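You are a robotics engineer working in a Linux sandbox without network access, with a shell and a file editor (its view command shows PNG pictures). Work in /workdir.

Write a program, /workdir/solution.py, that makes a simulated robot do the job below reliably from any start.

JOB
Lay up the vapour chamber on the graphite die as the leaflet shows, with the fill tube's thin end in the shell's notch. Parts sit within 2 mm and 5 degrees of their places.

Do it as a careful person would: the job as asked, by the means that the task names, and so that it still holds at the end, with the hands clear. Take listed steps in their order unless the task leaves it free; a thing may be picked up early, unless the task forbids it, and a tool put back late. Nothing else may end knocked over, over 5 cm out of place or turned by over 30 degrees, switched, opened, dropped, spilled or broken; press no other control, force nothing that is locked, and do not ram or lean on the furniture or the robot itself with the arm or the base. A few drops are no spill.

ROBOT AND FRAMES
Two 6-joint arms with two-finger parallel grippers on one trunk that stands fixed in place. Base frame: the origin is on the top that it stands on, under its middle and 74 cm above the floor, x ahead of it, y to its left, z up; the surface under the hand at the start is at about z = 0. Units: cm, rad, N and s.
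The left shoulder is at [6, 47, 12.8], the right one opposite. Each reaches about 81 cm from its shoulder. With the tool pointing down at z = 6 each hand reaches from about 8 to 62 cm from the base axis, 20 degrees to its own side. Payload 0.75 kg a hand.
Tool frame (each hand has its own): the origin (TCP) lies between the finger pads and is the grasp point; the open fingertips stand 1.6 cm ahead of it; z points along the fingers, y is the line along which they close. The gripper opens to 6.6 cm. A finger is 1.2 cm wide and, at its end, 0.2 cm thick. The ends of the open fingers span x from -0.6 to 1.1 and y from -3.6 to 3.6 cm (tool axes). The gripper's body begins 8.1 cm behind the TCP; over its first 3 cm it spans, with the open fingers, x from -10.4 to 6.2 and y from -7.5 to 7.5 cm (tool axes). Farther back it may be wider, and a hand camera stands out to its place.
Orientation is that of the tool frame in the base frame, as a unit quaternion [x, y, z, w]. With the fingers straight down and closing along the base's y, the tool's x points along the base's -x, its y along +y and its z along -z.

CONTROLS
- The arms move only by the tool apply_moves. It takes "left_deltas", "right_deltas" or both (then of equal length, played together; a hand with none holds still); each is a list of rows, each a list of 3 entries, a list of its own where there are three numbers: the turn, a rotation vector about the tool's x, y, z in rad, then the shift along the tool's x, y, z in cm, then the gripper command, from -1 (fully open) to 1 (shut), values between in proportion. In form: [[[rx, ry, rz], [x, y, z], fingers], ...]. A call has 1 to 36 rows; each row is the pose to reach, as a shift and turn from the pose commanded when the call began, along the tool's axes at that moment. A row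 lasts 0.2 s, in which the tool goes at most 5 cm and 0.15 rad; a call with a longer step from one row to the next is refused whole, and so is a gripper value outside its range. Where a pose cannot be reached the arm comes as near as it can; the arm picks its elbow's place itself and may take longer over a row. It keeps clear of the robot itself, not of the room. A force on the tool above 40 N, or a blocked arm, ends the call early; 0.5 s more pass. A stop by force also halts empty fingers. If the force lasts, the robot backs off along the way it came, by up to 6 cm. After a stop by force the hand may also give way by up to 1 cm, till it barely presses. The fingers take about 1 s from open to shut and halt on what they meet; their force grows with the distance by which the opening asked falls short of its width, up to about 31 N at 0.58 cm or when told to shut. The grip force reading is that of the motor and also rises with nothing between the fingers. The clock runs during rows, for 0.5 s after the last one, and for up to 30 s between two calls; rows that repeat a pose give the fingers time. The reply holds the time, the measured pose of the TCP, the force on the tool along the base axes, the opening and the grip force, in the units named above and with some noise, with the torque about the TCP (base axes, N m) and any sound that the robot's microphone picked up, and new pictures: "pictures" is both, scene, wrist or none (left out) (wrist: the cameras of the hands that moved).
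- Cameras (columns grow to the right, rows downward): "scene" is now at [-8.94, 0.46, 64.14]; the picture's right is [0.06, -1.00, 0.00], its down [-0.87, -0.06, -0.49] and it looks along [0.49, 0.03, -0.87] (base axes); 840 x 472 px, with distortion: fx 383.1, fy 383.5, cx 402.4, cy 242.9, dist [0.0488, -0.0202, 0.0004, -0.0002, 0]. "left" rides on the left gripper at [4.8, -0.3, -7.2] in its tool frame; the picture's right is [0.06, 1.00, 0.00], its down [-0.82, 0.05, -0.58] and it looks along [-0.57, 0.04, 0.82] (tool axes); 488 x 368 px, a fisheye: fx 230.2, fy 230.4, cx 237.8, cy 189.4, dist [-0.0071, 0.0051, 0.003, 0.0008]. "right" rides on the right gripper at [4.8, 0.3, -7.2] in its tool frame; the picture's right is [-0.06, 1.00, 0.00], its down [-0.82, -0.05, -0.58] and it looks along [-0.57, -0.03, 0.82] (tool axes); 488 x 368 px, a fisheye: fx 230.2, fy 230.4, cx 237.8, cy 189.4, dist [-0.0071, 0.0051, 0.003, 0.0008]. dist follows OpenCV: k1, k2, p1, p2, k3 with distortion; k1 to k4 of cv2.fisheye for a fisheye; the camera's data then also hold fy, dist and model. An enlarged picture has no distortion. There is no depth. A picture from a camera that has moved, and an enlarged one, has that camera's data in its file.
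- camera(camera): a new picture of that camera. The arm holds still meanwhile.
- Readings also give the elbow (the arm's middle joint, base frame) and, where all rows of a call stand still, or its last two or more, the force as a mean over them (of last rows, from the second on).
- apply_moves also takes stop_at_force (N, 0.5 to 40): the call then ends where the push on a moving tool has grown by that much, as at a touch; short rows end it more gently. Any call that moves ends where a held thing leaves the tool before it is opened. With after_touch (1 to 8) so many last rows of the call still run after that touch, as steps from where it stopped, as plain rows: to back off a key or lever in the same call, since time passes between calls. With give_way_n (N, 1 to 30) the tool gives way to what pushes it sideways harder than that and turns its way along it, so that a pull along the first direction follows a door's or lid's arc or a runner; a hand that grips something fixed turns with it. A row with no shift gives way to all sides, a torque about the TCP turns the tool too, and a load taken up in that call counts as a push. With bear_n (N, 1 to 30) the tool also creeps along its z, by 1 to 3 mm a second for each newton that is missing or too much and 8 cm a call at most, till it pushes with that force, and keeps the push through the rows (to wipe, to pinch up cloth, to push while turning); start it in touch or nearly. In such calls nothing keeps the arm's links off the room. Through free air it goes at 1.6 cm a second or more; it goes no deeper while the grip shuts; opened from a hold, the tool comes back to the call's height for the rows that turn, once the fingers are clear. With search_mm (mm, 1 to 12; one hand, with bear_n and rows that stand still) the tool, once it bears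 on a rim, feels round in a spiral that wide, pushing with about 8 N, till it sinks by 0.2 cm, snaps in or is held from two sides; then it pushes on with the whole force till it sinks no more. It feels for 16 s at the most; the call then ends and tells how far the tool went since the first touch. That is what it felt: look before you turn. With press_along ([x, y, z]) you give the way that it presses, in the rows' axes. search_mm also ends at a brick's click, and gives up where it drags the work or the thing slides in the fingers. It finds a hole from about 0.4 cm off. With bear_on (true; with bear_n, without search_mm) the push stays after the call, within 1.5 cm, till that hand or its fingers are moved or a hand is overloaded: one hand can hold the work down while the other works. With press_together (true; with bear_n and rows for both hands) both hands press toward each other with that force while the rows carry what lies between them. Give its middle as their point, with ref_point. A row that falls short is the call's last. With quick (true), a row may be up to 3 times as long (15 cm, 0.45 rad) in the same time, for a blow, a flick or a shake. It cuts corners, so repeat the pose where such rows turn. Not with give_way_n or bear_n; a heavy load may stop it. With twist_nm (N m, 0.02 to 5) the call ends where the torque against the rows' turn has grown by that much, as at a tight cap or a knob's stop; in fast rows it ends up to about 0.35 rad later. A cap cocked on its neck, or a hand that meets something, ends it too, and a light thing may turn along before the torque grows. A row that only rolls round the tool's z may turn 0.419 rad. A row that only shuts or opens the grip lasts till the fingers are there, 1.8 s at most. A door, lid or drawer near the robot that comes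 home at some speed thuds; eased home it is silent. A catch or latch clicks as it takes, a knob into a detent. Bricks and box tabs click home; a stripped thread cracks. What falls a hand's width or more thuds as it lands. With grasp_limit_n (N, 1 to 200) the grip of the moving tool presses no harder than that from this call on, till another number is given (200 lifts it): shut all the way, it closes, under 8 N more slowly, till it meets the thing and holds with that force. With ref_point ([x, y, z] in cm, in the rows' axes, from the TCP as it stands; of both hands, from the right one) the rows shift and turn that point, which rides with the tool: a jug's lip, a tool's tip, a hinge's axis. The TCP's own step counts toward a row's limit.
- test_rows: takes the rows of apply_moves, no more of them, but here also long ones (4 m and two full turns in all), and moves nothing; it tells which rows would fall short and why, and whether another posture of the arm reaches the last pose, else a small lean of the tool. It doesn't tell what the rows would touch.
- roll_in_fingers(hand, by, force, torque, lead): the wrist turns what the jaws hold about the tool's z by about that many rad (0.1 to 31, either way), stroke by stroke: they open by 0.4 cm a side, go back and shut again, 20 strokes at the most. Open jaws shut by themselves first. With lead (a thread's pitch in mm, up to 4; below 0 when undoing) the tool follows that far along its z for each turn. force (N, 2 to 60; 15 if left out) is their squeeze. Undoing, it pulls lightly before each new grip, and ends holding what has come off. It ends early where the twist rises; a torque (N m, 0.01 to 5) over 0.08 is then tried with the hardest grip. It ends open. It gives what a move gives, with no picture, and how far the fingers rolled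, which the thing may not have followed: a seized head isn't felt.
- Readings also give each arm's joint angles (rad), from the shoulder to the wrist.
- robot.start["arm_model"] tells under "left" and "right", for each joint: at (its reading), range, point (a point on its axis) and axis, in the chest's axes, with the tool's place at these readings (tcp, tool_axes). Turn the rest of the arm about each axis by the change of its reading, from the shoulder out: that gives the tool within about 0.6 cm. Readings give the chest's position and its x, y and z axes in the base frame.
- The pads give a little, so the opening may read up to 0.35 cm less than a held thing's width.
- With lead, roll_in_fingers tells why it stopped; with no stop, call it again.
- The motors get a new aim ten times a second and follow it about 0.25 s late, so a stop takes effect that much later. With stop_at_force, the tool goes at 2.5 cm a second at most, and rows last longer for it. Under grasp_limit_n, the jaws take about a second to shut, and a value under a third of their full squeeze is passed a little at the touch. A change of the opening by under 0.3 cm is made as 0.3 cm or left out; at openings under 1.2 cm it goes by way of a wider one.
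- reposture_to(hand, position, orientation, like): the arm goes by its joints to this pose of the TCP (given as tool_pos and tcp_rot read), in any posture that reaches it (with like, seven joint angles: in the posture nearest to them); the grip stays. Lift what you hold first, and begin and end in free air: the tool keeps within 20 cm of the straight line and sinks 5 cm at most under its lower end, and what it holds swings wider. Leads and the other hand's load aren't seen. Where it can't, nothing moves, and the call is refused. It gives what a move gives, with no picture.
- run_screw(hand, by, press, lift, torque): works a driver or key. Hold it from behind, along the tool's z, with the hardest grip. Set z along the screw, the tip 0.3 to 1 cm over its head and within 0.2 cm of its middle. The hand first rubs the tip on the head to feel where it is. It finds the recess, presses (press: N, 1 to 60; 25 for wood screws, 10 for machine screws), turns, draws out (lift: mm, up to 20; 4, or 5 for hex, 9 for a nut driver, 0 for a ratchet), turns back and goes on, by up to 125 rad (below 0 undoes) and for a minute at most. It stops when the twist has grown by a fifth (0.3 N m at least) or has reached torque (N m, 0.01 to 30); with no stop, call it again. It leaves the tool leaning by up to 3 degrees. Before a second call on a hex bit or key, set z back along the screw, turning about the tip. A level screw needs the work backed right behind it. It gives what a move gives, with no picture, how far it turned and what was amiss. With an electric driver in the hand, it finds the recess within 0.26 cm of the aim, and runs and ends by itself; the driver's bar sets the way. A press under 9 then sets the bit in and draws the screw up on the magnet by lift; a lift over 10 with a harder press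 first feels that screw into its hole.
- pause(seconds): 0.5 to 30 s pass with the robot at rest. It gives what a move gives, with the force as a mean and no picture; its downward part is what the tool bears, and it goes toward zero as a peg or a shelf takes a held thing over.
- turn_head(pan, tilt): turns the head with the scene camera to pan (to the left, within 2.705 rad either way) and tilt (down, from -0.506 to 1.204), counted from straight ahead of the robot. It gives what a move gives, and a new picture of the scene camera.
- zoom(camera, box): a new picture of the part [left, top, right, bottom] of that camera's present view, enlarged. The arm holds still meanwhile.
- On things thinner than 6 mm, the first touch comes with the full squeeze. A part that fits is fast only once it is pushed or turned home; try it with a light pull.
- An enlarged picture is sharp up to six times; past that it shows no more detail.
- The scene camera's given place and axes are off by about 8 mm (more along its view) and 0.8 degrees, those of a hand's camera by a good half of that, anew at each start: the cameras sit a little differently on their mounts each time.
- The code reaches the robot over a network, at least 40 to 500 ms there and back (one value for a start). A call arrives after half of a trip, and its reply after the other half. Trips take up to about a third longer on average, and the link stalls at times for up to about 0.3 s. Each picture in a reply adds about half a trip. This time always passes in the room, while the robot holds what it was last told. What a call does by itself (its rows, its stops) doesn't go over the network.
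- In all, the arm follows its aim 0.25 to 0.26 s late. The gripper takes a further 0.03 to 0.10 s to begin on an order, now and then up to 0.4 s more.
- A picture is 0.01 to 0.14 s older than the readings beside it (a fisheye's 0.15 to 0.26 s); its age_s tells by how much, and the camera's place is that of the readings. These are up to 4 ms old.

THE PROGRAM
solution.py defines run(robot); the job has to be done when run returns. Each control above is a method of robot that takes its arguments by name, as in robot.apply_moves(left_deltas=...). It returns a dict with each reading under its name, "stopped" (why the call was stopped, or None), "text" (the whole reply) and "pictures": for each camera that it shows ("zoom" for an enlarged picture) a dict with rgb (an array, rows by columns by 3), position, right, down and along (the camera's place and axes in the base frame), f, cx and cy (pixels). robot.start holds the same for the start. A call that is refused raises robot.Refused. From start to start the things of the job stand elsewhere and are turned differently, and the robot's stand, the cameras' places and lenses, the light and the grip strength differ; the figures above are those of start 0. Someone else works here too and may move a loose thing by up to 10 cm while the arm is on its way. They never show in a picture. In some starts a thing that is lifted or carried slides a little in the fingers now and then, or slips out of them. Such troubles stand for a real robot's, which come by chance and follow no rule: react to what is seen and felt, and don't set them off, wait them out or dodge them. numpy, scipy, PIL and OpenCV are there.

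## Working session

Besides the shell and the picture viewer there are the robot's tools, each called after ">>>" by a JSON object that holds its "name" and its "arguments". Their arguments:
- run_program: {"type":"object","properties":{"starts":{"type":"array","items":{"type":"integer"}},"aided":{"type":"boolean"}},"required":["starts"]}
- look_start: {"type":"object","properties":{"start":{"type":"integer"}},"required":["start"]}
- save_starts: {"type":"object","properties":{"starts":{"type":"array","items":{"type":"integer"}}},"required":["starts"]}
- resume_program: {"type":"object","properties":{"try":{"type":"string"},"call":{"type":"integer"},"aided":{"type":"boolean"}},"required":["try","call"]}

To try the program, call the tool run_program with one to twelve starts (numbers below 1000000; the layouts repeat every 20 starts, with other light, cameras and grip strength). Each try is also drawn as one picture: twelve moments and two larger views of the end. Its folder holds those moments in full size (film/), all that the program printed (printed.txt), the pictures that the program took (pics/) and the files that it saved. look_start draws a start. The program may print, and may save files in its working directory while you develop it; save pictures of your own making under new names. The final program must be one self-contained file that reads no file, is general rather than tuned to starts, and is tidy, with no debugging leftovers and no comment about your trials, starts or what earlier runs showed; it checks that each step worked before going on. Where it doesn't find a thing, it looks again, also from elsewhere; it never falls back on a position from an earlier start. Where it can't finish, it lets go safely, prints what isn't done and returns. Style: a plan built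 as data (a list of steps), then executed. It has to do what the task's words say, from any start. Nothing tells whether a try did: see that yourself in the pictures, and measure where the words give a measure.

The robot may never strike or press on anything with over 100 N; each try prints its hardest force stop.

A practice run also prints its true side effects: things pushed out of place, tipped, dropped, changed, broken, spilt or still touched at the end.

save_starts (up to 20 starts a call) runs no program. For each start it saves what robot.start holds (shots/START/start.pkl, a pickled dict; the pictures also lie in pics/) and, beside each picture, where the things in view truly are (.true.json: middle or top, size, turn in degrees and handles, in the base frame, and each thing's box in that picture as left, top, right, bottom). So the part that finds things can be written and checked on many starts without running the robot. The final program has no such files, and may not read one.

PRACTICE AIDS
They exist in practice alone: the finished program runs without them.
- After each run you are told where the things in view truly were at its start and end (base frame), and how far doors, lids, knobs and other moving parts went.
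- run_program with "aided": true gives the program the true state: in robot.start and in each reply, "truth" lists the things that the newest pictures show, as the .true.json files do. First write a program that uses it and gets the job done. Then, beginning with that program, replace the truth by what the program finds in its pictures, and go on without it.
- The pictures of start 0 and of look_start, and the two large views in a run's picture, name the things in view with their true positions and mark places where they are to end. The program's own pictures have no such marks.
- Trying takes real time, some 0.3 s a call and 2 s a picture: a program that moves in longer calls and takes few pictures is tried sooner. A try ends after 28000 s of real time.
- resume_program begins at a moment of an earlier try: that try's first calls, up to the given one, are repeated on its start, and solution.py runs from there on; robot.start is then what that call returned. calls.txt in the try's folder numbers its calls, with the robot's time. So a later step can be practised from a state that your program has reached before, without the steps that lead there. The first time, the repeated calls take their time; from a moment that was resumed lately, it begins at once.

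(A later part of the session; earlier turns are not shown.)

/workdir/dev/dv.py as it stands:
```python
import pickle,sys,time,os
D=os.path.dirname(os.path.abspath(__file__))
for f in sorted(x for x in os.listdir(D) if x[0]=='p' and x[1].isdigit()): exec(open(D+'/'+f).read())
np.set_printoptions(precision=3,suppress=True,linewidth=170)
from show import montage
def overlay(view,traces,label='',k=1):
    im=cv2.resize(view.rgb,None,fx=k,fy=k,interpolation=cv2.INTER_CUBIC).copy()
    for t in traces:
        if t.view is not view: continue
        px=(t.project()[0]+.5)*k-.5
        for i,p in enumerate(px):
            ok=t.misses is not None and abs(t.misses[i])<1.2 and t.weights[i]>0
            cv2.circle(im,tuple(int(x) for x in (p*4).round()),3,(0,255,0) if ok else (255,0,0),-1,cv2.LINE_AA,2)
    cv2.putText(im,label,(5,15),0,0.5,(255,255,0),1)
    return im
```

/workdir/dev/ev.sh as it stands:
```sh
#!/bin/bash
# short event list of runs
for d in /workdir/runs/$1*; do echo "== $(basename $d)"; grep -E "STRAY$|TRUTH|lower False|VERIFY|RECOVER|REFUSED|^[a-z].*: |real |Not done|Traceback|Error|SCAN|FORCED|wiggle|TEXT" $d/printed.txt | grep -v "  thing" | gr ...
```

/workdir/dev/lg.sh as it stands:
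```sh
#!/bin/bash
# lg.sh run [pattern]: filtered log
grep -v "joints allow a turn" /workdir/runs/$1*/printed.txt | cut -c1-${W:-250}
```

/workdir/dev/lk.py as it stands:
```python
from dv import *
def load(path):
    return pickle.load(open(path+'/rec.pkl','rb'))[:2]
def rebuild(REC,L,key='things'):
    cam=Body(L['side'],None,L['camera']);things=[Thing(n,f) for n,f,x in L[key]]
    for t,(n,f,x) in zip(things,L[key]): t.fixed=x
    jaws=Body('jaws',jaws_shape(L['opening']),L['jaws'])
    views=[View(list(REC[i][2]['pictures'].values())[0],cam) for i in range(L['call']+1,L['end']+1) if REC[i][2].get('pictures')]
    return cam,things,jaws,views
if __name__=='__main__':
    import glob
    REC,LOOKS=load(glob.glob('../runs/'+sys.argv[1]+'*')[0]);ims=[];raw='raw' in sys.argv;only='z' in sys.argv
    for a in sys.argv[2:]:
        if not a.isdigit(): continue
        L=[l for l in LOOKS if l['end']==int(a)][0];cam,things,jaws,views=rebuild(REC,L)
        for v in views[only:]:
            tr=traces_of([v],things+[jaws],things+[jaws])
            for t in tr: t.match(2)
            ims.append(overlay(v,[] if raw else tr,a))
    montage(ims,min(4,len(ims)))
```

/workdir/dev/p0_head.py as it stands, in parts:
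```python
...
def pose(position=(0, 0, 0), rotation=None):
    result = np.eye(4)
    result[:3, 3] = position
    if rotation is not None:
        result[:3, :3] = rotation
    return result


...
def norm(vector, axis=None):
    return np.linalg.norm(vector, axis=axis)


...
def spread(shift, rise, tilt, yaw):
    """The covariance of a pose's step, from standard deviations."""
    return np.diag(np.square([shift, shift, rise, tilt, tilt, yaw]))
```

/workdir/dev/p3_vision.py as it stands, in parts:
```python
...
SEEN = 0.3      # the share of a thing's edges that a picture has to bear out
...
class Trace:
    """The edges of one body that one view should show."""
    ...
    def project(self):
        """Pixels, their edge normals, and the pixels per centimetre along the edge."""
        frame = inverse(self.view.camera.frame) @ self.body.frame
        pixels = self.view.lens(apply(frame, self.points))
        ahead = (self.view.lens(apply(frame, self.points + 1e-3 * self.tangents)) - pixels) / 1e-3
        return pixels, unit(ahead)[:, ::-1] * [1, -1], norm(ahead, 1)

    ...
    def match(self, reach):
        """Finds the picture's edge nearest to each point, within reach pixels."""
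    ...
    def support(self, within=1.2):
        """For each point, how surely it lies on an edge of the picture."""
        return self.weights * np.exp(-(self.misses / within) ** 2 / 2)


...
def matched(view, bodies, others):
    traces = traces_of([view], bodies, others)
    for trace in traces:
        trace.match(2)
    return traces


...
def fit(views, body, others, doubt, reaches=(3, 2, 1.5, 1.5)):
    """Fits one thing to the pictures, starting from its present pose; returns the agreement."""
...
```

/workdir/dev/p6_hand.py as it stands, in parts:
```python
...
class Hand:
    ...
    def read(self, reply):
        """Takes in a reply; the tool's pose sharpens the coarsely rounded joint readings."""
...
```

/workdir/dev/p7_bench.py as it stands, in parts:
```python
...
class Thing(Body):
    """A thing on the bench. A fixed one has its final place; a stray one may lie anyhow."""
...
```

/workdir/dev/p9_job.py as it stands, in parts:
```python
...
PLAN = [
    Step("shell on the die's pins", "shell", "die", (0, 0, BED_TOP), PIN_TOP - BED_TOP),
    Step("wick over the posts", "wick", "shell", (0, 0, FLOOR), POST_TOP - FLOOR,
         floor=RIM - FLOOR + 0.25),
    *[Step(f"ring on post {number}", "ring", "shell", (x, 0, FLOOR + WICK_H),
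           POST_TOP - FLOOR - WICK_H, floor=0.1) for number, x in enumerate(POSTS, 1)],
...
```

```bash
cd /workdir/dev; X="RECOVER|stops so far|wiggle" W=200 ./ev.sh 017_start8;  X="RECOVER|stops so far|wiggle" W=200 ./ev.sh 017_start10
```

```text
== 017_start8
[27 42] FORCED DROP shell share 0.17 [21.21 22.19  9.13]
shell on the die's pins: forced drop
[44 61] TRUTH shell [([19.9, 21.5, 1.9], -84.0, 13)]
[44 61] PICK shell left cost 1.03 tips [0.   0.   0.05] [ 0.  0. -1.] at [21.1  22.1   1.39] tilt 13 STRAY
[47 88] PICK shell left cost 1.07 tips [0.   0.   0.05] [ 0.  0. -1.] at [21.08 22.06  1.48] tilt 13 STRAY
[94 144] VERIFY shell True | 0.44 [ 0.4 -0.5 -0. ] mm [ 0. -0.  0.] deg | 0.46 [ 0.4 -0.4 -0.4] mm [0.  0.1 0. ] deg
[110 168] FORCED DROP wick share 0.42 [27.29 14.71  9.48]
wick over the posts: forced drop
[127 189] TRUTH wick [([27.3, 14.3, 1.4], -76.0, 18)]
[127 189] PICK wick left cost 1.27 tips [ 0.    0.   -0.12] [ 0.  0. -1.] at [28.56 14.73  1.32] tilt 17 STRAY
[130 200] PICK wick left cost 1.29 tips [ 0.    0.   -0.12] [ 0.  0. -1.] at [28.53 14.82  1.49] tilt 18 STRAY
[163 253]   lower False
[172 269]   lower False
[181 284]   lower False
[206 319] VERIFY wick True | 0.23 [ 0.1 -0.1 -0. ] mm [-0.  -0.  -1.1] deg | 0.30 [ 0.   0.2 -1. ] mm [ 0.3  0.2 -0.8] deg
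[224 352] FORCED DROP ring share 0.77 [26.97 -2.17  9.48]
ring on post 1: forced drop
[245 371] TRUTH ring [([15.3, -20.5, 2.0], -72.0, 0), ([27.0, -4.4, 2.0], 51.0, 0), ([18.0, -29.1, 2.0], -72.0, 0)]
ring on post 1: no hand reaches both the ring and its place
[251 371] TRUTH ring [([15.3, -20.5, 2.0], -72.0, 0), ([27.0, -4.4, 2.0], 51.0, 0), ([18.0, -29.1, 2.0], -72.0, 0)]
ring on post 1: no hand reaches both the ring and its place
[257 371] TRUTH ring [([15.3, -20.5, 2.0], -72.0, 0), ([27.0, -4.4, 2.0], 51.0, 0), ([18.0, -29.1, 2.0], -72.0, 0)]
[257 371] SCAN ring 49.58896986434171 58.823140073166726
[257 371] SCAN ring 26.947811330327692 -2.0321003292857918
[266 424] PICK ring right cost 5.53 tips [ 0.    0.   -0.12] [ 0.  0. -1.] at [28.36 -3.94  1.89] tilt 7 STRAY
[271 459] PICK ring left cost 5.83 tips [ 0.    0.   -0.07] [-0.2   0.   -0.98] at [28.33 -3.96  2.  ] tilt 1 STRAY
ring on post 1: the left hand does not come to rest where it should
[292 489] TRUTH ring [([15.3, -20.5, 2.0], -72.0, 0), ([27.0, -4.4, 2.0], 51.0, 0), ([18.0, -29.1, 2.0], -72.0, 0)]
[292 489] PICK ring right cost 6.15 tips [ 0.    0.   -0.12] [ 0.  0. -1.] at [28.29 -3.97  1.96] tilt 1 STRAY
[297 515] PICK ring left cost 5.92 tips [ 0.    0.   -0.07] [-0.2   0.   -0.98] at [28.39 -3.97  2.  ] tilt 3 STRAY
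ring on post 1: the left hand does not come to rest where it should
[319 547] TRUTH ring [([15.3, -20.5, 2.0], -72.0, 0), ([27.0, -4.4, 2.0], 51.0, 0), ([18.0, -29.1, 2.0], -72.0, 0)]
[319 547] PICK ring left cost 5.04 tips [ 0.    0.   -0.12] [ 0.  0. -1.] at [28.28 -3.97  1.97] tilt 1 STRAY
[324 577] PICK ring right cost 6.09 tips [ 0.    0.   -0.12] [ 0.  0. -1.] at [28.35 -3.97  1.9 ] tilt 3 STRAY
ring on post 1: the right hand does not come to rest where it should
[345 610] TRUTH ring [([15.3, -20.5, 2.0], -72.0, 0), ([27.0, -4.4, 2.0], 51.0, 0), ([18.0, -29.1, 2.0], -72.0, 0)]
[345 610] SCAN ring 28.319886475259068 -3.978962694159728
[356 617] PICK ring right cost 5.88 tips [ 0.    0.   -0.12] [ 0.  0. -1.] at [28.38 -4.    2.02] tilt 1 STRAY
[359 644] PICK ring right cost 6.50 tips [ 0.    0.   -0.07] [ 0.2   0.   -0.98] at [28.4  -3.95  1.98] tilt 0 STRAY
ring on post 1: the right hand does not come to rest where it should
[379 678] TRUTH ring [([15.3, -20.5, 2.0], -72.0, 0), ([27.0, -4.4, 2.0], 51.0, 0), ([18.0, -29.1, 2.0], -72.0, 0)]
[379 678] PICK ring right cost 5.93 tips [ 0.    0.   -0.07] [ 0.2   0.   -0.98] at [28.27 -3.96  1.84] tilt 7 STRAY
[382 690] PICK ring right cost 4.80 tips [ 0.    0.   -0.12] [ 0.  0. -1.] at [28.39 -3.97  2.09] tilt 4 STRAY
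ring on post 1: the right hand does not come to rest where it should
[402 724] TRUTH ring [([15.3, -20.5, 2.0], -72.0, 0), ([27.0, -4.4, 2.0], 51.0, 0), ([18.0, -29.1, 2.0], -72.0, 0)]
[402 724] PICK ring left cost 6.67 tips [ 0.    0.   -0.02] [-0.39  0.   -0.92] at [28.22 -3.95  1.84] tilt 13 STRAY
[405 735] PICK ring left cost 6.35 tips [ 0.    0.   -0.12] [ 0.  0. -1.] at [28.38 -3.82  1.91] tilt 1 STRAY
ring on post 1: the left hand does not come to rest where it should
Not done: ring on post 1; ring on post 2; ring on post 3; fill tube in the forks and the notch; closing sheet on the pins; pressure block on the pins; ring weight on the block's peg
[425 776] real 1011 s
== 017_start10
[28 39] FORCED DROP shell share 0.87 [23.53  2.89  9.47]
shell on the die's pins: forced drop
[46 55] TRUTH shell [([23.3, 4.3, 4.0], -82.0, 46)]
[46 55] PICK shell left cost 2.35 tips [0.   0.   0.05] [ 0.  0. -1.] at [22.52  4.17  4.55] tilt 38 STRAY
[49 117] PICK shell left cost 2.62 tips [0.   0.   0.05] [ 0.  0. -1.] at [22.75  4.66  4.5 ] tilt 43 STRAY
shell on the die's pins: the left hand does not come to rest where it should
[75 149] TRUTH shell [([22.8, 4.1, 3.4], -72.0, 14)]
[75 149] PICK shell left cost 1.35 tips [0.   0.   0.05] [ 0.  0. -1.] at [22.96  3.98  3.42] tilt 15 STRAY
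[79 168] PICK shell left cost 1.31 tips [0.   0.   0.05] [ 0.  0. -1.] at [23.35  4.31  3.03] tilt 14 STRAY
[133 223] VERIFY shell True | 0.44 [ 0.1 -0.5 -0. ] mm [ 0.  -0.  -0.1] deg | 0.46 [ 0.  -0.4 -0.4] mm [-0.   0.1 -0.1] deg
[148 240] FORCED DROP wick share 0.40 [27.95 16.63  9.77]
wick over the posts: forced drop
[165 257] TRUTH wick [([27.5, 16.4, 0.5], -92.0, 5)]
[165 257] PICK wick left cost 0.62 tips [ 0.    0.   -0.12] [ 0.  0. -1.] at [27.58 16.4   1.  ] tilt 5 STRAY
[168 265] PICK wick left cost 0.65 tips [ 0.    0.   -0.12] [ 0.  0. -1.] at [27.94 16.87  0.62] tilt 5 STRAY
[194 301]   lower False
[199 307]   lower False
[207 319]   lower False
[231 341] VERIFY wick True | 0.25 [ 0.4 -0.2 -0. ] mm [-0.  -0.  -0.2] deg | 0.31 [ 0.3 -0.3 -0.9] mm [0.9 0.2 0.3] deg
[249 365] FORCED DROP ring share 0.23 [ 21.9  -16.4    9.32]
ring on post 1: forced drop
[267 382] TRUTH ring [([20.5, -17.2, 2.0], -102.0, 0), ([22.5, -13.6, 0.2], -5.0, 0), ([18.4, -25.9, 2.0], -104.0, 0)]
[267 382] PICK ring right cost 0.75 tips [ 0.    0.   -0.12] [ 0.  0. -1.] at [ 22.85 -13.61   0.44] tilt 1 STRAY
[270 389] PICK ring right cost 0.58 tips [ 0.    0.   -0.12] [ 0.  0. -1.] at [ 23.03 -13.68   0.26] tilt 0 STRAY
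[309 431] VERIFY ring True | 0.31 [0.5 0.2 0. ] mm [-0.  0. -0.] deg | 0.32 [0.5 0.2 0.1] mm [ 0.1  0.4 -0. ] deg
[324 450] FORCED DROP ring share 0.32 [24.34 -9.49  9.71]
[325 452] TEXT apply_moves ['heard: thud']
ring on post 2: forced drop
[341 469] TRUTH ring [([25.7, -9.9, 0.2], -144.0, 180), ([30.1, 2.9, 4.0], 112.0, 0), ([18.4, -25.9, 2.0], -104.0, 0)]
[341 469] PICK ring right cost 4.53 tips [ 0.    0.   -0.07] [-0.2   0.   -0.98] at [25.57 -9.86  1.09] tilt 0 STRAY
[344 480] PICK ring right cost 2.75 tips [ 0.    0.   -0.02] [-0.39  0.   -0.92] at [ 26.22 -10.4    0.48] tilt 1 STRAY
ring on post 2: stopped in row 6 (right hand): the force on the tool passed its limit at 47 N (the readings are from after the stop); the commanded pose is now the measured one
[376 522] TRUTH ring [([25.7, -9.9, 0.2], -144.0, 180), ([30.1, 2.9, 4.0], 112.0, 0), ([18.4, -25.9, 2.0], -104.0, 0)]
[376 522] PICK ring right cost 5.90 tips [ 0.    0.   -0.02] [ 0.39  0.   -0.92] at [ 26.08 -10.     0.24] tilt 1 STRAY
[381 543] PICK ring right cost 3.52 tips [0.   0.   0.02] [ 0.52  0.   -0.85] at [ 26.18 -10.24   0.3 ] tilt 5 STRAY
ring on post 2: stopped in row 5 (right hand): the force on the tool passed its limit at 59 N (the readings are from after the stop); the commanded pose is now the measured one
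[401 565] TRUTH ring [([25.7, -9.9, 0.2], -144.0, 180), ([30.1, 2.9, 4.0], 112.0, 0), ([18.4, -25.9, 2.0], -104.0, 0)]
[401 565] SCAN ring 26.06330653072586 -10.002847840651501
[409 580] PICK ring right cost 4.26 tips [0.   0.   0.02] [ 0.52  0.   -0.85] at [ 26.13 -10.19   0.35] tilt 0 STRAY
[414 593] PICK ring right cost 5.16 tips [0.   0.   0.02] [-0.52  0.   -0.85] at [ 26.2  -10.02   0.19] tilt 7 STRAY
ring on post 2: stopped in row 5 (right hand): the force on the tool passed its limit at 53 N (the readings are from after the stop); the commanded pose is now the measured one
[433 615] TRUTH ring [([25.7, -9.9, 0.2], -144.0, 180), ([30.1, 2.9, 4.0], 112.0, 0), ([18.4, -25.9, 2.0], -104.0, 0)]
[433 615] PICK ring right cost 6.28 tips [ 0.    0.   -0.02] [ 0.39  0.   -0.92] at [26.07 -9.99  0.27] tilt 1 STRAY
[438 636] PICK ring right cost 4.68 tips [0.   0.   0.02] [ 0.52  0.   -0.85] at [ 26.22 -10.13   0.22] tilt 2 STRAY
ring on post 2: stopped in row 5 (right hand): the force on the tool passed its limit at 58 N (the readings are from after the stop); the commanded pose is now the measured one
[457 658] TRUTH ring [([25.7, -9.9, 0.2], -144.0, 180), ([30.1, 2.9, 4.0], 112.0, 0), ([18.4, -25.9, 2.0], -104.0, 0)]
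[457 658] PICK ring right cost 6.44 tips [ 0.    0.   -0.12] [ 0.  0. -1.] at [26.01 -9.99  0.34] tilt 1 STRAY
[462 673] PICK ring right cost 3.23 tips [ 0.    0.   -0.02] [ 0.39  0.   -0.92] at [ 26.23 -10.29   0.38] tilt 0 STRAY
ring on post 2: stopped in row 5 (right hand): the force on the tool passed its limit at 50 N (the readings are from after the stop); the commanded pose is now the measured one
[481 701] TRUTH ring [([25.7, -9.9, 0.2], -144.0, 180), ([30.1, 2.9, 4.0], 112.0, 0), ([18.4, -25.9, 2.0], -104.0, 0)]
[481 701] SCAN ring 26.066684352844703 -9.979576986998067
[489 715] PICK ring right cost 4.82 tips [ 0.    0.   -0.02] [ 0.39  0.   -0.92] at [ 26.16 -10.14   0.25] tilt 0 STRAY
[493 726] PICK ring right cost 5.78 tips [0.   0.   0.02] [ 0.52  0.   -0.85] at [ 26.18 -10.07   0.23] tilt 5 STRAY
ring on post 2: stopped in row 5 (right hand): the force on the tool passed its limit at 56 N (the readings are from after the stop); the commanded pose is now the measured one
[512 748] TRUTH ring [([25.7, -9.9, 0.2], -144.0, 180), ([30.1, 2.9, 4.0], 112.0, 0), ([18.4, -25.9, 2.0], -104.0, 0)]
[512 748] PICK ring right cost 5.93 tips [0.   0.   0.02] [ 0.52  0.   -0.85] at [25.99 -9.97  0.37] tilt 1 STRAY
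[517 768] PICK ring right cost 4.78 tips [ 0.    0.   -0.07] [ 0.2   0.   -0.98] at [ 26.22 -10.14   0.24] tilt 3 STRAY
ring on post 2: stopped in row 6 (right hand): the force on the tool passed its limit at 52 N (the readings are from after the stop); the commanded pose is now the measured one
[537 791] TRUTH ring [([25.7, -9.9, 0.2], -144.0, 180), ([30.1, 2.9, 4.0], 112.0, 0), ([18.4, -25.9, 2.0], -104.0, 0)]
[537 791] PICK ring right cost 6.32 tips [ 0.    0.   -0.02] [ 0.39  0.   -0.92] at [ 26.08 -10.01   0.24] tilt 2 STRAY
[542 812] PICK ring right cost 4.74 tips [ 0.    0.   -0.02] [ 0.39  0.   -0.92] at [ 26.21 -10.15   0.14] tilt 5 STRAY
ring on post 2: stopped in row 5 (right hand): the force on the tool passed its limit at 54 N (the readings are from after the stop); the commanded pose is now the measured one
Not done: ring on post 2; ring on post 3; fill tube in the forks and the notch; closing sheet on the pins; pressure block on the pins; ring weight on the block's peg
[561 833] real 1080 s
```

```bash
cd /workdir/runs; for d in 00[2-9]* 01[0-5]*; do echo "$d: $(grep -c 'STOPPED.*left the tool' $d/printed.txt) $(grep -E '^[a-z].*left the tool' $d/printed.txt | cut -d: -f1 | tr '\n' ';') | $(tail -n 2 $d/printed.txt | head -1 | cut -c1-80)"; done
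```

```text
002_start0: 0  | (475, 840, 3) {'position': array([-8.94,  0.46, 64.14]), 'right': array([ 0.0648
003_start0: 0  | (array([-0.12,  0.01, -0.07]), array([ 0.81 ,  0.81 , -0.162]))
004_start0: 0  | 
005_start0: 0  |     raise Refused(got["refused"])
006_start0: 0  | 
007_start0: 0  | 0.75 0.79 0.1
008_start0: 0  |                                 ~~~~~~~^~~~~~~~~~
008_start7: 0  |                                 ~~~~~~~^~~~~~~~~~
009_start0: 0  | 
010_start0: 0  | right H lag [ 6.2 11.3  0.9 -1.   1.   0.9] std [1.6 1.3 3.6 1.7 3.2 2.4] xyz [0
010_start5: 0  | right H lag [ 4.9  5.2  0.1 -1.9  5.7 -2.2] std [2.5 3.3 6.3 1.1 4.  2.7] xyz [0
011_start0: 0  | 
011_start5: 0  | 
012_start0: 0  | 
012_start5: 0  | 
013_start0: 0  | The lay-up is done.
013_start1: 1 closing sheet on the pins; | 
013_start2: 0  | 
013_start5: 0  | The lay-up is done.
014_start1: 1 shell on the die's pins; | The lay-up is done.
014_start2: 0  | The lay-up is done.
014_start3: 2 ring on post 2;closing sheet on the pins; | The lay-up is done.
014_start9: 4 shell on the die's pins;shell on the die's pins;shell on the die's pins;shell on the die's pins; | Not done: shell on the die's pins; wick over the posts; ring on post 1; ring on 
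015_start11: 0  | The lay-up is done.
015_start2: 0  | The lay-up is done.
015_start7: 0  | The lay-up is done.
015_start9: 0  | The lay-up is done.
```

```bash
cd /workdir/dev; export OMP_NUM_THREADS=1 OPENBLAS_NUM_THREADS=1; W=190 ./lg.sh 017_start10 | grep -v "stops so far" | sed -n '/^\[341 /,/^\[37[0-9] /p' | grep -vE "thing|cand|fit "; W=190 ./lg.sh 017_start8 | grep -v "stops so far" | sed -n '/^\[266 /,/^\[292 /p' | grep -vE "thing|cand|fit "; W=190 ./lg.sh 017_start4 | grep -v "stops so far" | sed -n '/^\[769 /,/^\[802 /p' | grep -vE "thing|cand|fit "
```

```text
[341 469] TRUTH ring [([25.7, -9.9, 0.2], -144.0, 180), ([30.1, 2.9, 4.0], 112.0, 0), ([18.4, -25.9, 2.0], -104.0, 0)]
[341 469] PICK ring right cost 4.53 tips [ 0.    0.   -0.07] [-0.2   0.   -0.98] at [25.57 -9.86  1.09] tilt 0 STRAY
[344 480] look r [ 25.3  -10.3   12.55] innov [-1.9 -4.9  3.6] mm [-0.7  0.1 -0.7] deg  die:0.05 ring:0.67  3.7s
[344 480] PICK ring right cost 2.75 tips [ 0.    0.   -0.02] [-0.39  0.   -0.92] at [ 26.22 -10.4    0.48] tilt 1 STRAY
[347 486] look r [ 26.01 -10.09  12.02] innov [-1.9  3.  -1.6] mm [0.4 0.1 0.6] deg  die:0.69 ring:0.70  4.4s
[350 490] look r [ 26.2  -10.15   4.09] innov [-0.9 -1.3  2.6] mm [-0.1 -0.1 -0.2] deg  die:0.13 ring:0.63  1.6s
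[351 492]    stroke [-0.3  4.6  9.8] mm [ 0.9 -0.6  0.4] deg
[352 494]    stroke [-0.7  2.3  8.1] mm [ 0.5 -0.4  0.1] deg
[353 496]    stroke [-1.1  0.5  3.1] mm [ 0.5 -0.   0. ] deg
[354 498]    stroke [-1.6  0.5  3.2] mm [ 0.4  0.  -0. ] deg
[355 499]    stroke [-0.6 -2.8 -9.7] mm [-0.9  0.2  0. ] deg
[356 501]    stroke [ 1.1 -3.7 -9.8] mm [-0.6  0.4 -0.2] deg
[357 503]    stroke [-1.7  0.6  3.4] mm [ 0.4 -0.   0. ] deg
[358 505]    stroke [-0.9  0.4  3.5] mm [-0.   0.1 -0.1] deg
[359 507]    stroke [-0.4  0.5  3.5] mm [ 0.1 -0.1 -0.1] deg
[361 507] look r [ 26.12 -10.     1.67] innov [ 0.  -0.4 -3.4] mm [-0.1  0.2 -0. ] deg  die:0.43 ring:0.55  1.6s
[362 509]    stroke [-0.9  0.6  4.8] mm [ 0.3 -0.   0. ] deg
[363 511] STOPPED stopped in row 6 (right hand): the force on the tool passed its limit at 47 N (the readings are from after the stop); the commanded pose is now the measured one
ring on post 2: stopped in row 6 (right hand): the force on the tool passed its limit at 47 N (the readings are from after the stop); the commanded pose is now the measured one
[363 511] RECOVER {'keep_hold': True}
[365 515]    shift 10.35 [-1.1  2.1 99. ] mm [-0.7  0.3  0.2] deg F [-0.6, 0.1, -6.0]
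[367 516]    shift 0.66 [-1.6 -1.4  1.3] mm [-1.   0.5  0.4] deg F [-3.9, -6.1, -2.8]
[368 518]    shift 0.53 [-0.4 -0.8  0.2] mm [-0.7  0.3  0.2] deg F [-3.7, -9.0, -2.4]
[266 424] PICK ring right cost 5.53 tips [ 0.    0.   -0.12] [ 0.  0. -1.] at [28.36 -3.94  1.89] tilt 7 STRAY
[269 445] look r [27.9  -4.36 11.91] innov [-5.2 -5.1 -0.5] mm [ 0.3 -0.2 -0. ] deg  die:0.31 shel:0.37 wick:0.57 ring:0.57  4.6s
[271 459] PICK ring left cost 5.83 tips [ 0.    0.   -0.07] [-0.2   0.   -0.98] at [28.33 -3.96  2.  ] tilt 1 STRAY
[274 463] look l [28.3  -3.93 12.17] innov [ 0.4  0.  -0.7] mm [ 0.1 -0.2 -0. ] deg  die:0.18 shel:0.27 wick:0.54 ring:0.58  5.2s
[277 468] look l [28.27 -3.98  5.51] innov [-0.2  0.3  0.4] mm [-0.1  0.   0.1] deg  die:0.22 shel:0.16 ring:0.67  2.1s
[278 472]    stroke [-2.4 -4.6 11. ] mm [-1.  -0.6 -0.3] deg
[279 474]    stroke [-2.3 -3.5 10.9] mm [-1.1 -0.4 -0.2] deg
[280 476]    stroke [-3.2 -0.8 10. ] mm [-0.4 -0.1 -0.2] deg
[281 478]    stroke [-2.1 -1.5 11. ] mm [-0.7 -0.3 -0. ] deg
ring on post 1: the left hand does not come to rest where it should
[281 478] RECOVER {'keep_hold': True}
[283 482]    shift 7.77 [ 0.1 -0.9 72.2] mm [ 0.3  0.3 -0.2] deg F [-0.1, 0.5, -6.5]
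[284 483]    shift 0.56 [ 0.1 -1.3  8.9] mm [-0.4 -0.  -0. ] deg F [-4.3, 13.0, -5.1]
[769 1105] TRUTH sheet [([35.1, 7.5, 2.4], -97.0, 11)]
[769 1105] PICK sheet left cost 1.80 tips [ 0.    0.   -0.09] [-0.2   0.   -0.98] at [35.26  8.05  2.69] tilt 11 STRAY
[772 1125] look l [34.96  8.13 12.47] innov [-2.5  1.6  2.4] mm [-0.5  0.4  0.9] deg  die:0.15 shel:0.34 wick:0.55 ring:0.15 shee:0.67  6.3s
[772 1125] PICK sheet left cost 1.76 tips [ 0.    0.   -0.09] [-0.2   0.   -0.98] at [35.39  8.54  2.61] tilt 9 STRAY
[775 1132] look l [35.33  8.15 12.36] innov [-1.1 -3.   1.1] mm [-0.4 -0.1 -0.9] deg  die:0.23 shel:0.45 wick:0.07 ring:0.27 shee:0.70  5.7s
[778 1138] look l [35.54  7.98  6.93] innov [ 2.1 -1.9  3.6] mm [ 0.3 -0.6 -0.1] deg  die:0.09 shel:0.22 wick:0.00 ring:0.21 ring:0.17 shee:0.63  2.0s
[779 1141]    stroke [ 0.1 -0.3 -0.6] mm [-0.1 -0.1 -0. ] deg
[781 1141] look l [35.62  8.04  3.8 ] innov [ 0.1  0.9 -1.2] mm [ 0.  -0.1  0.4] deg  die:0.10 shel:0.19 ring:0.09 shee:0.53  2.1s
[782 1143]    stroke [0.3 0.7 1.1] mm [-0.   0.1  0. ] deg
[786 1151]    grip 0.0 -> 0.0 25.5 [-0.  -1.6  1.4] mm [-0.3  0.1  0.1] deg
closing sheet on the pins: the fingers missed the sheet
[786 1151] RECOVER {'keep_hold': True}
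[787 1152] LET GO None
[789 1154]    grip 1.1 -> 1.1 0.0 [ 0.1  0.2 -0. ] mm [0. 0. 0.] deg
[790 1156]    shift 4.45 [ 1.1 -1.1 44.6] mm [ 0.1 -0.  -0.1] deg F [0.3, -1.0, -5.7]
[792 1159]    grip 6.6 -> 6.58 0.0 [ 0.3 -0.5  1.4] mm [-0.2 -0.1  0. ] deg
[793 1160]    shift 4.01 [ 1.3 -0.5 40.5] mm [ 0.2 -0.  -0. ] deg F [0.3, 0.2, -5.9]
```

```bash
cd /workdir/dev; export OMP_NUM_THREADS=1 OPENBLAS_NUM_THREADS=1; python lk.py 017_start4 775 778 781 ; W=190 ./lg.sh 017_start4 | grep -v "stops so far" | sed -n '/^\[802 /,/^\[835 /p' | grep -vE "thing|cand|fit " | head -24; python - <<'E'
import pickle
REC=pickle.load(open('/workdir/runs/017_start4/rec.pkl','rb'))[0]
for i in range(781,788):
    n,k,o=REC[i];print(i,n,len(k.get('left_deltas',[])),o.get('left_tool_pos'),o.get('left_gripper_width'),o.get('left_gripper_force'),o.get('left_wrist_force'))
E
```

```text
[802 1166] TRUTH sheet [([35.6, 7.4, 2.5], -97.0, 13)]
[802 1166] PICK sheet left cost 2.52 tips [ 0.    0.   -0.09] [-0.2   0.   -0.98] at [35.83  7.96  2.69] tilt 13 STRAY
[805 1172] look l [35.81  8.   11.98] innov [-0.8  2.6 -2. ] mm [0.8 1.  0.5] deg  die:0.22 shel:0.34 wick:0.47 ring:0.14 shee:0.68  6.2s
[805 1172] PICK sheet left cost 1.83 tips [ 0.    0.   -0.09] [-0.2   0.   -0.98] at [35.9   8.42  2.74] tilt 11 STRAY
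[808 1179] look l [35.87  8.03 12.01] innov [-1.4 -2.7  1. ] mm [-0.5 -0.  -0.7] deg  die:0.20 shel:0.45 wick:0.05 ring:0.28 ring:0.34 shee:0.69  5.7s
[811 1185] look l [36.09  7.97  7.11] innov [ 2.  -0.5  3.7] mm [-0.1 -0.6 -0.1] deg  die:0.08 shel:0.13 wick:0.07 ring:0.06 ring:0.01 shee:0.64  1.9s
[812 1187]    stroke [ 0.1 -0.7  0.7] mm [ 0.   0.2 -0.1] deg
[814 1187] look l [35.93  7.95  3.73] innov [-2.   1.3 -6.1] mm [0.9 0.3 0. ] deg  die:0.16 shel:0.09 ring:0.17 ring:0.17 shee:0.52  2.1s
[815 1190]    stroke [ 0.7  0.4 -0.2] mm [-0.2  0.   0.3] deg
[819 1199]    grip 0.0 -> 0.0 4.8 [-5.9 -2.8 -0.4] mm [ 0.   0.4 -0.3] deg
closing sheet on the pins: the fingers missed the sheet
[819 1199] RECOVER {'keep_hold': False}
[820 1200] LET GO None
[822 1203]    grip 1.1 -> 1.1 0.2 [0.4 0.2 0.1] mm [ 0.  -0.1 -0. ] deg
[823 1205]    shift 4.83 [ 1.1 -0.5 47.2] mm [0.2 0.1 0.1] deg F [-0.2, 0.0, -5.8]
[825 1208]    grip 6.6 -> 6.59 0.0 [-0.4 -0.1  1.2] mm [-0.1 -0.  -0. ] deg
[826 1209]    shift 4.15 [ 1.5 -0.4 40.7] mm [0.2 0.  0.2] deg F [0.9, -0.8, -5.1]
781 zoom 0 None None None None
782 apply_moves 6 [34.92, 7.68, 4.55] 6.17 0.0 [0.2, -2.4, 3.2]
783 apply_moves 4 [34.99, 7.61, 4.01] 6.2 1.2 [0.1, 4.3, 19.9]
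784 apply_moves 4 [34.71, 7.63, 3.95] 5.64 2.8 [-4.1, 7.1, 19.8]
785 apply_moves 1 [34.67, 7.63, 3.95] 5.57 0.1 [-2.2, 3.5, -1.2]
786 apply_moves 2 [34.71, 7.47, 4.1] 0.0 25.5 [-2.3, 1.4, -0.8]
787 apply_moves 4 [34.72, 7.46, 4.11] 0.0 25.3 [-2.4, 1.7, -0.5]
```

View /tmp/v.png

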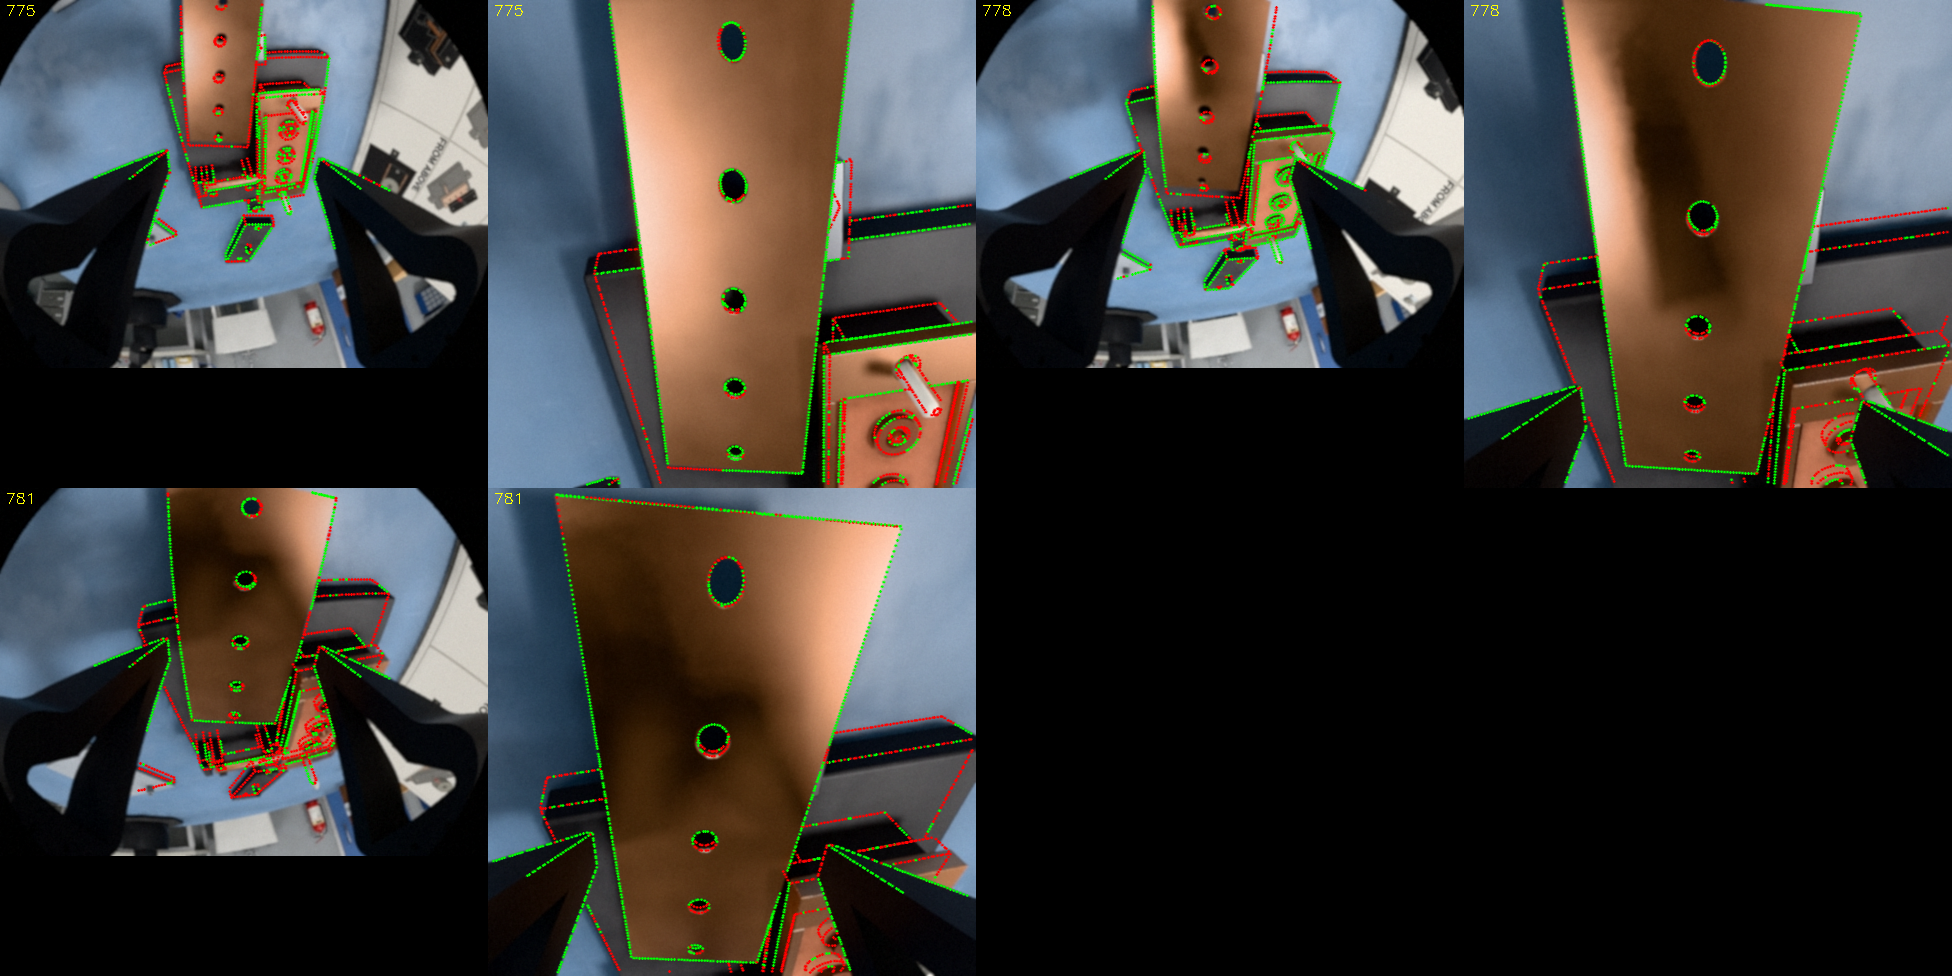

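```bash
cd /workdir/runs; for d in 013_start1 014_start1 014_start3 014_start9; do echo == $d; grep -E -B3 'STOPPED.*left the tool' $d/printed.txt | grep -v "joints allow" | cut -c1-170; grep -E "^\[.*PICK.*STRAY" $d/printed.txt | cut -c1-150 | head -6; done
```

```text
== 013_start1
[301 457] PLACE closing sheet on the pins [34.54  5.35  4.21]
[302 460]    shift 7.55 [-0.2 -0.2 76. ] mm [-0.2 -0.2 -0.2] deg F [0.6, 1.1, -7.1]
[303 463] STOPPED stopped in row 8 (left hand): the held thing left the tool; the commanded pose is now the measured one
== 014_start1
[29 47]    grip 0.0 -> 5.15 23.5 [-0.  -0.7 -0.3] mm [-0.1  0.  -0.3] deg
[29 47] PLACE shell on the die's pins [34.54  5.35  3.41]
[30 49]    shift 7.54 [ 0.1  0.2 75.8] mm [ 0.1  0.  -0.4] deg F [-0.8, -0.6, -8.3]
[31 53] STOPPED stopped in row 9 (left hand): the held thing left the tool; the commanded pose is now the measured one
[46 65] PICK shell left cost 1.09 tips [0.  0.  0.1] [-0.2   0.   -0.98] at [29.67  9.21  3.89] tilt 8 STRAY
[49 85] PICK shell left cost 1.21 tips [0.  0.  0.1] [-0.2   0.   -0.98] at [29.91  9.23  3.47] tilt 9 STRAY
== 014_start3
[146 162] PLACE ring on post 2 [29.98  9.72  3.81]
[147 164]    shift 7.55 [ 0.2 -1.2 69.8] mm [ 0.2 -0.1 -0. ] deg F [0.2, -3.2, -6.0]
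[148 165]    shift 0.56 [ 0.3 -2.3  9. ] mm [-0.6 -0.1 -0. ] deg F [-1.8, 11.1, -3.8]
[149 168] STOPPED stopped in row 9 (left hand): the held thing left the tool; the commanded pose is now the measured one
--
[292 356]    stroke [ 0.6 -0.2  0.4] mm [-0.1 -0.2  0. ] deg
[294 359]    grip 0.0 -> 5.17 12.4 [ 0.9 -0.4  0.4] mm [ 0.1 -0.  -0.1] deg
[294 359] PLACE closing sheet on the pins [29.95  9.77  4.21]
[295 361] STOPPED stopped in row 7 (left hand): the held thing left the tool; the commanded pose is now the measured one
[165 178] PICK ring left cost 0.24 tips [ 0.    0.   -0.12] [ 0.  0. -1.] at [21.24 -5.05  0.91] tilt 1 STRAY
[168 200] PICK ring left cost 0.23 tips [ 0.    0.   -0.12] [ 0.  0. -1.] at [21.68 -4.81  0.26] tilt 1 STRAY
[309 370] PICK sheet left cost 0.38 tips [ 0.    0.   -0.14] [ 0.  0. -1.] at [36.01 39.06  1.93] tilt 0 STRAY
[312 385] PICK sheet left cost 0.39 tips [ 0.    0.   -0.14] [ 0.  0. -1.] at [36.07 39.21  2.12] tilt 0 STRAY
== 014_start9
[71 94] look l [39.6   9.12  6.76] innov [ 1.4  0.8 -1.2] mm [ 0.3 -0.3 -0.1] deg  die:0.24 shel:0.30 hold [ 0.1   0.17 -0.05] d [-0.2  0.5 -0.3] mm [0.2 0.9 0. ] deg MIS
[72 96]    shift -0.90 [ 0.4 -0.3 -7.5] mm [-0.3 -0.3  0. ] deg F [2.0, -1.4, 1.5]
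[74 96] look l [39.61  9.13  5.95] innov [-0.3  0.4 -0.6] mm [0.2 0.  0. ] deg  die:0.22 shel:0.31 hold [ 0.12  0.18 -0.09] d [ 0.2  0.1 -0.4] mm [-0.5 -0.5 -0.2] deg MIS
[75 100] STOPPED stopped in row 3 (left hand): the held thing left the tool; the commanded pose is now the measured one
--
[370 915] look l [39.68  8.91  5.19] innov [-0.2 -0.3  0. ] mm [0.1 0.  0. ] deg  die:0.55 shel:0.43 hold [ 0.23 -0.01 -0.35] d [ 0.7  0.  -1.9] mm [-0.2  1.   0.1] deg M
[370 915]   lower False
[371 917]    shift 2.11 [-0.1  2.3  9.7] mm [0.8 0.8 0.3] deg F [2.2, -1.6, -17.5]
[372 918] STOPPED stopped in row 1 (left hand): the held thing left the tool; the commanded pose is now the measured one
--
[425 1044]    stroke [ 0.5 -0.5 -1.2] mm [-0.2 -0.2  0.2] deg
[427 1046]    grip 0.0 -> 5.16 22.7 [-0.2 -1.7 -0.1] mm [-0.2  0.1 -0.1] deg
[427 1046] PLACE shell on the die's pins [39.7   9.13  3.41]
[428 1048] STOPPED stopped in row 4 (left hand): the held thing left the tool; the commanded pose is now the measured one
--
[481 1175]    stroke [ 0.9 -1.  -1.3] mm [ 0.1  0.1 -0.3] deg
[483 1178]    grip 0.0 -> 5.16 22.8 [-0.6 -0.5  0.6] mm [-0.   0.1 -0.1] deg
[483 1178] PLACE shell on the die's pins [39.7   9.13  3.41]
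[484 1180] STOPPED stopped in row 4 (left hand): the held thing left the tool; the commanded pose is now the measured one
[265 694] PICK shell left cost 0.81 tips [0.   0.   0.05] [ 0.  0. -1.] at [32.93 12.76  6.78] tilt 6 STRAY
[281 787] PICK shell left cost 0.56 tips [0.   0.   0.05] [ 0.  0. -1.] at [29.93 50.74  0.46] tilt 0 STRAY
[296 813] PICK shell left cost 0.51 tips [0.   0.   0.05] [ 0.  0. -1.] at [29.91 50.7   0.5 ] tilt 0 STRAY
[300 827] PICK shell left cost 0.72 tips [0.   0.   0.05] [ 0.  0. -1.] at [29.6  50.47  0.26] tilt 4 STRAY
[319 844] PICK shell left cost 1.42 tips [0.   0.   0.05] [ 0.  0. -1.] at [29.83 50.61  0.62] tilt 1 STRAY
[322 852] PICK shell left cost 3.44 tips [0.   0.   0.05] [ 0.  0. -1.] at [30.17 50.65 -0.09] tilt 3 STRAY
```

```bash
cd /workdir/dev; cat > st4.py <<'E'
import re,glob,sys,pickle,numpy as np
out={}
for d in sorted(sum([glob.glob('../runs/%s*'%a) for a in sys.argv[1:]],[])):
    L=open(d+'/printed.txt').read().split('\n')
    die=[l for l in L if 'thing die' in l][0];die=np.array(re.findall(r'\[([-\d. ]+)\] -?\d',die)[0].split(),float)
    off=die[:2]-np.round(die[:2]/5)*5
    T=[(int(l[1:].split()[0]),l.split()[3],eval(l[l.index('[(')::])) for l in L if ' TRUTH ' in l]
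    mode='scene'
    for i,l in enumerate(L):
        if 'RECOVER' in l: mode='scene'
        if 'SCAN' in l: mode='scan'
        if 'PICK' in l: mode='sight'
        m=re.match(r'\[(\d+) \d+\]    fit (\w+) \[([-\d. ]+)\] yaw (\S+) tilt (\d+) (\S+)',l)
        if not m or int(m[1])<30: continue
        c=int(m[1]);t=[x for x in T if x[1]==m[2]]
        if not t: continue
        t=min(t,key=lambda x:abs(x[0]-c));p=np.array(m[3].split(),float);s=float(m[6])
        e=min(np.linalg.norm(p[:2]-off-np.array(x[0][:2])) for x in t[2])
        if e<1.3 or s>0.03: out.setdefault((m[2],mode,bool(e<1.3)),[]).append(s)
for k in sorted(out): print(k,' '.join('%.2f'%s for s in sorted(out[k])))
E
python st4.py 017
```

```text
('block', 'scene', True) 0.55
('block', 'sight', True) 0.47 0.48 0.48
('ring', 'scan', True) 0.21 0.21 0.22 0.22 0.22 0.22 0.35 0.36 0.36
('ring', 'scene', False) 0.04 0.19
('ring', 'scene', True) 0.14 0.14 0.18 0.18 0.18 0.33 0.34 0.36 0.40 0.46 0.46 0.47 0.49
('ring', 'sight', True) 0.09 0.11 0.12 0.13 0.14 0.14 0.14 0.15 0.15 0.23 0.23 0.23 0.25 0.26 0.26 0.27 0.27 0.27 0.27 0.27 0.28 0.28 0.28 0.29 0.30 0.31 0.32 0.34 0.34 0.35 0.36 0.36 0.37 0.38 0.38 0.38 0.38 0.39 0.39 0.39 0.39 0.40 0.42 0.43 0.43 0.43
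('sheet', 'scan', False) 0.13 0.15 0.41 0.53
('sheet', 'scan', True) 0.39 0.42
('sheet', 'scene', False) 0.04 0.07 0.12
('sheet', 'scene', True) 0.44 0.45 0.47 0.47 0.49
('sheet', 'sight', False) 0.18 0.23 0.33 0.47 0.56 0.60 0.86
('sheet', 'sight', True) 0.36 0.36 0.38 0.41 0.42 0.43 0.43 0.43 0.44 0.45 0.46 0.46 0.47 0.48
('shell', 'scan', False) 0.08
('shell', 'scan', True) 0.06 0.08 0.17 0.22 0.24 0.25 0.25 0.33 0.35
('shell', 'scene', False) 0.09 0.09
('shell', 'scene', True) -0.07 -0.07 -0.06 -0.06 -0.05 -0.01 0.26 0.28 0.31 0.31 0.34 0.34 0.35 0.37 0.40 0.40 0.41 0.43
('shell', 'sight', True) 0.24 0.25 0.25 0.25 0.26 0.26 0.30 0.31 0.33 0.34 0.34 0.35 0.36 0.37 0.38 0.40 0.41 0.44 0.45
('tube', 'scene', True) 0.22 0.28 0.34 0.47
('tube', 'sight', True) 0.26 0.32 0.35 0.39
('weight', 'scan', False) 0.04 0.04 0.07 0.09 0.10 0.11 0.11 0.13 0.13 0.14 0.15 0.18 0.19 0.20 0.22 0.23 0.24 0.24 0.24 0.27
('weight', 'scene', True) -0.14 -0.09 -0.09 -0.09 -0.09 -0.09 -0.09 -0.09 -0.09 -0.08
('weight', 'sight', False) 0.29
('wick', 'scene', True) 0.30 0.36 0.38 0.47
('wick', 'sight', True) 0.38 0.39 0.43 0.45 0.45 0.47 0.49 0.50
```

```bash
cd /workdir/dev; export OMP_NUM_THREADS=1 OPENBLAS_NUM_THREADS=1; cat > t6.py <<'E'
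from lk import *
import glob,re
def ev2(view, body, others):
    others = [other for other in others if other is not body]
    own, size = matched(view, [body], others), len(Trace(view, body, []).points)
    if not own or size < 20: return -1.0,0
    before, after = matched(view, others, others), matched(view, others, others + [body])
    claimed = np.vstack([(-99, -99)] + [trace.targets[trace.support() > SEEN] for trace in after])
    apart = own[0].targets - claimed[KDTree(claimed).query(own[0].targets)[1]]
    fresh = (norm(apart, 1) > 5) | (np.abs((apart * own[0].project()[1]).sum(axis=1)) > 1)
    merits = [sum((trace.support() - SEEN).sum() for trace in traces) for traces in (after, before)]
    return (own[0].support() - SEEN)[fresh].sum()/size,(merits[0] - merits[1]) / size
out={}
for d in sorted(sum([glob.glob('../runs/%s*'%a) for a in sys.argv[1:]],[])):
    REC,LOOKS=load(d);k=0
    for m in re.finditer(r'\[(\d+) \d+\] VERIFY (\w+) True',open(d+'/printed.txt').read()):
        L=[l for l in LOOKS if l['end']==int(m[1])][0];cam,things,jaws,views=rebuild(REC,L)
        def seat(st): return [t for t in things if t.name==st.on][0].frame@pose(st.seat)
        S=seat(PLAN[k]);p=min([t for t in things if t.name==m[2]],key=lambda t:norm(t.position-S[:3,3]))
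        fit(views[-1:],p,things+[jaws],spread(0.08, 0.002, 0.0005, 0.015))
        out.setdefault((m[2],True),[]).append(ev2(views[-1],p,things+[jaws]));k+=1
        if k<9:
            q=Thing(PLAN[k].part,seat(PLAN[k]));fit(views[-1:],q,things+[jaws],spread(0.08, 0.002, 0.0005, 0.015))
            out.setdefault((q.name,False),[]).append(ev2(views[-1],q,things+[jaws]))
for k in sorted(out): print(k,' '.join('%.2f%+.2f'%s for s in out[k]))
E
python t6.py 015 017
```

```text
('block', False) -0.14-0.43 -0.14-0.42 -0.14-0.45 0.04-0.65 -0.00-0.36
('block', True) 0.18+0.30 0.32+0.21 0.25+0.32 0.29+0.22 0.25+0.11
('ring', False) -0.11+0.00 -0.27+0.00 -0.26+0.00 -0.06-0.00 -1.00+0.00 -0.30+0.00 -0.12-0.01 -1.00+0.00 -1.00+0.00 -0.09+0.00 -0.29+0.00 -0.29+0.00 -0.11-0.00 -0.30+0.00 -0.15+0.01 -1.00+0.00 -0.27+0.00 -0.09+0.01 -1.00+0.00 -1.00+0.00 -0.09-0.01
('ring', True) 0.18-0.00 0.22-0.01 0.22+0.02 0.18+0.05 0.16+0.02 0.22+0.03 0.16+0.04 0.20+0.02 0.18+0.03 0.15+0.03 0.13+0.05 0.18+0.05 0.29+0.02 0.11+0.03 0.13+0.03 0.14+0.03 0.19+0.04 0.18+0.04 0.18+0.03
('sheet', False) -0.13-0.12 -0.14-0.19 -0.03-0.26 0.01-0.24 -0.07-0.43 -0.00-0.26
('sheet', True) 0.34+0.62 0.31+0.50 0.26+0.60 0.33+0.57 0.23+0.60
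('shell', True) 0.32+0.07 0.34+0.07 0.32+0.08 0.36+0.08 0.36+0.08 0.22+0.08 0.28+0.05 0.37+0.07
('tube', False) -1.00+0.00 -1.00+0.00 -1.00+0.00 -1.00+0.00 -1.00+0.00 -1.00+0.00
('tube', True) 0.33+0.04 0.34+0.04 0.33+0.01 0.40+0.03 0.29+0.05 0.25+0.03
('weight', False) -0.19-0.17 -0.24-0.16 -0.25-0.13 -0.21-0.20 -0.18-0.07
('weight', True) 0.18+0.14 0.32+0.15 0.18+0.16 0.07+0.13
('wick', False) 0.03+0.00 0.04+0.00 0.02+0.00 -0.09-0.01 0.03+0.00 -0.07-0.04 -0.04-0.03 0.05+0.00
('wick', True) 0.25+0.00 0.18-0.02 0.25-0.01 0.22-0.00 0.25+0.00 0.13+0.00 0.23+0.00 0.23-0.00
```

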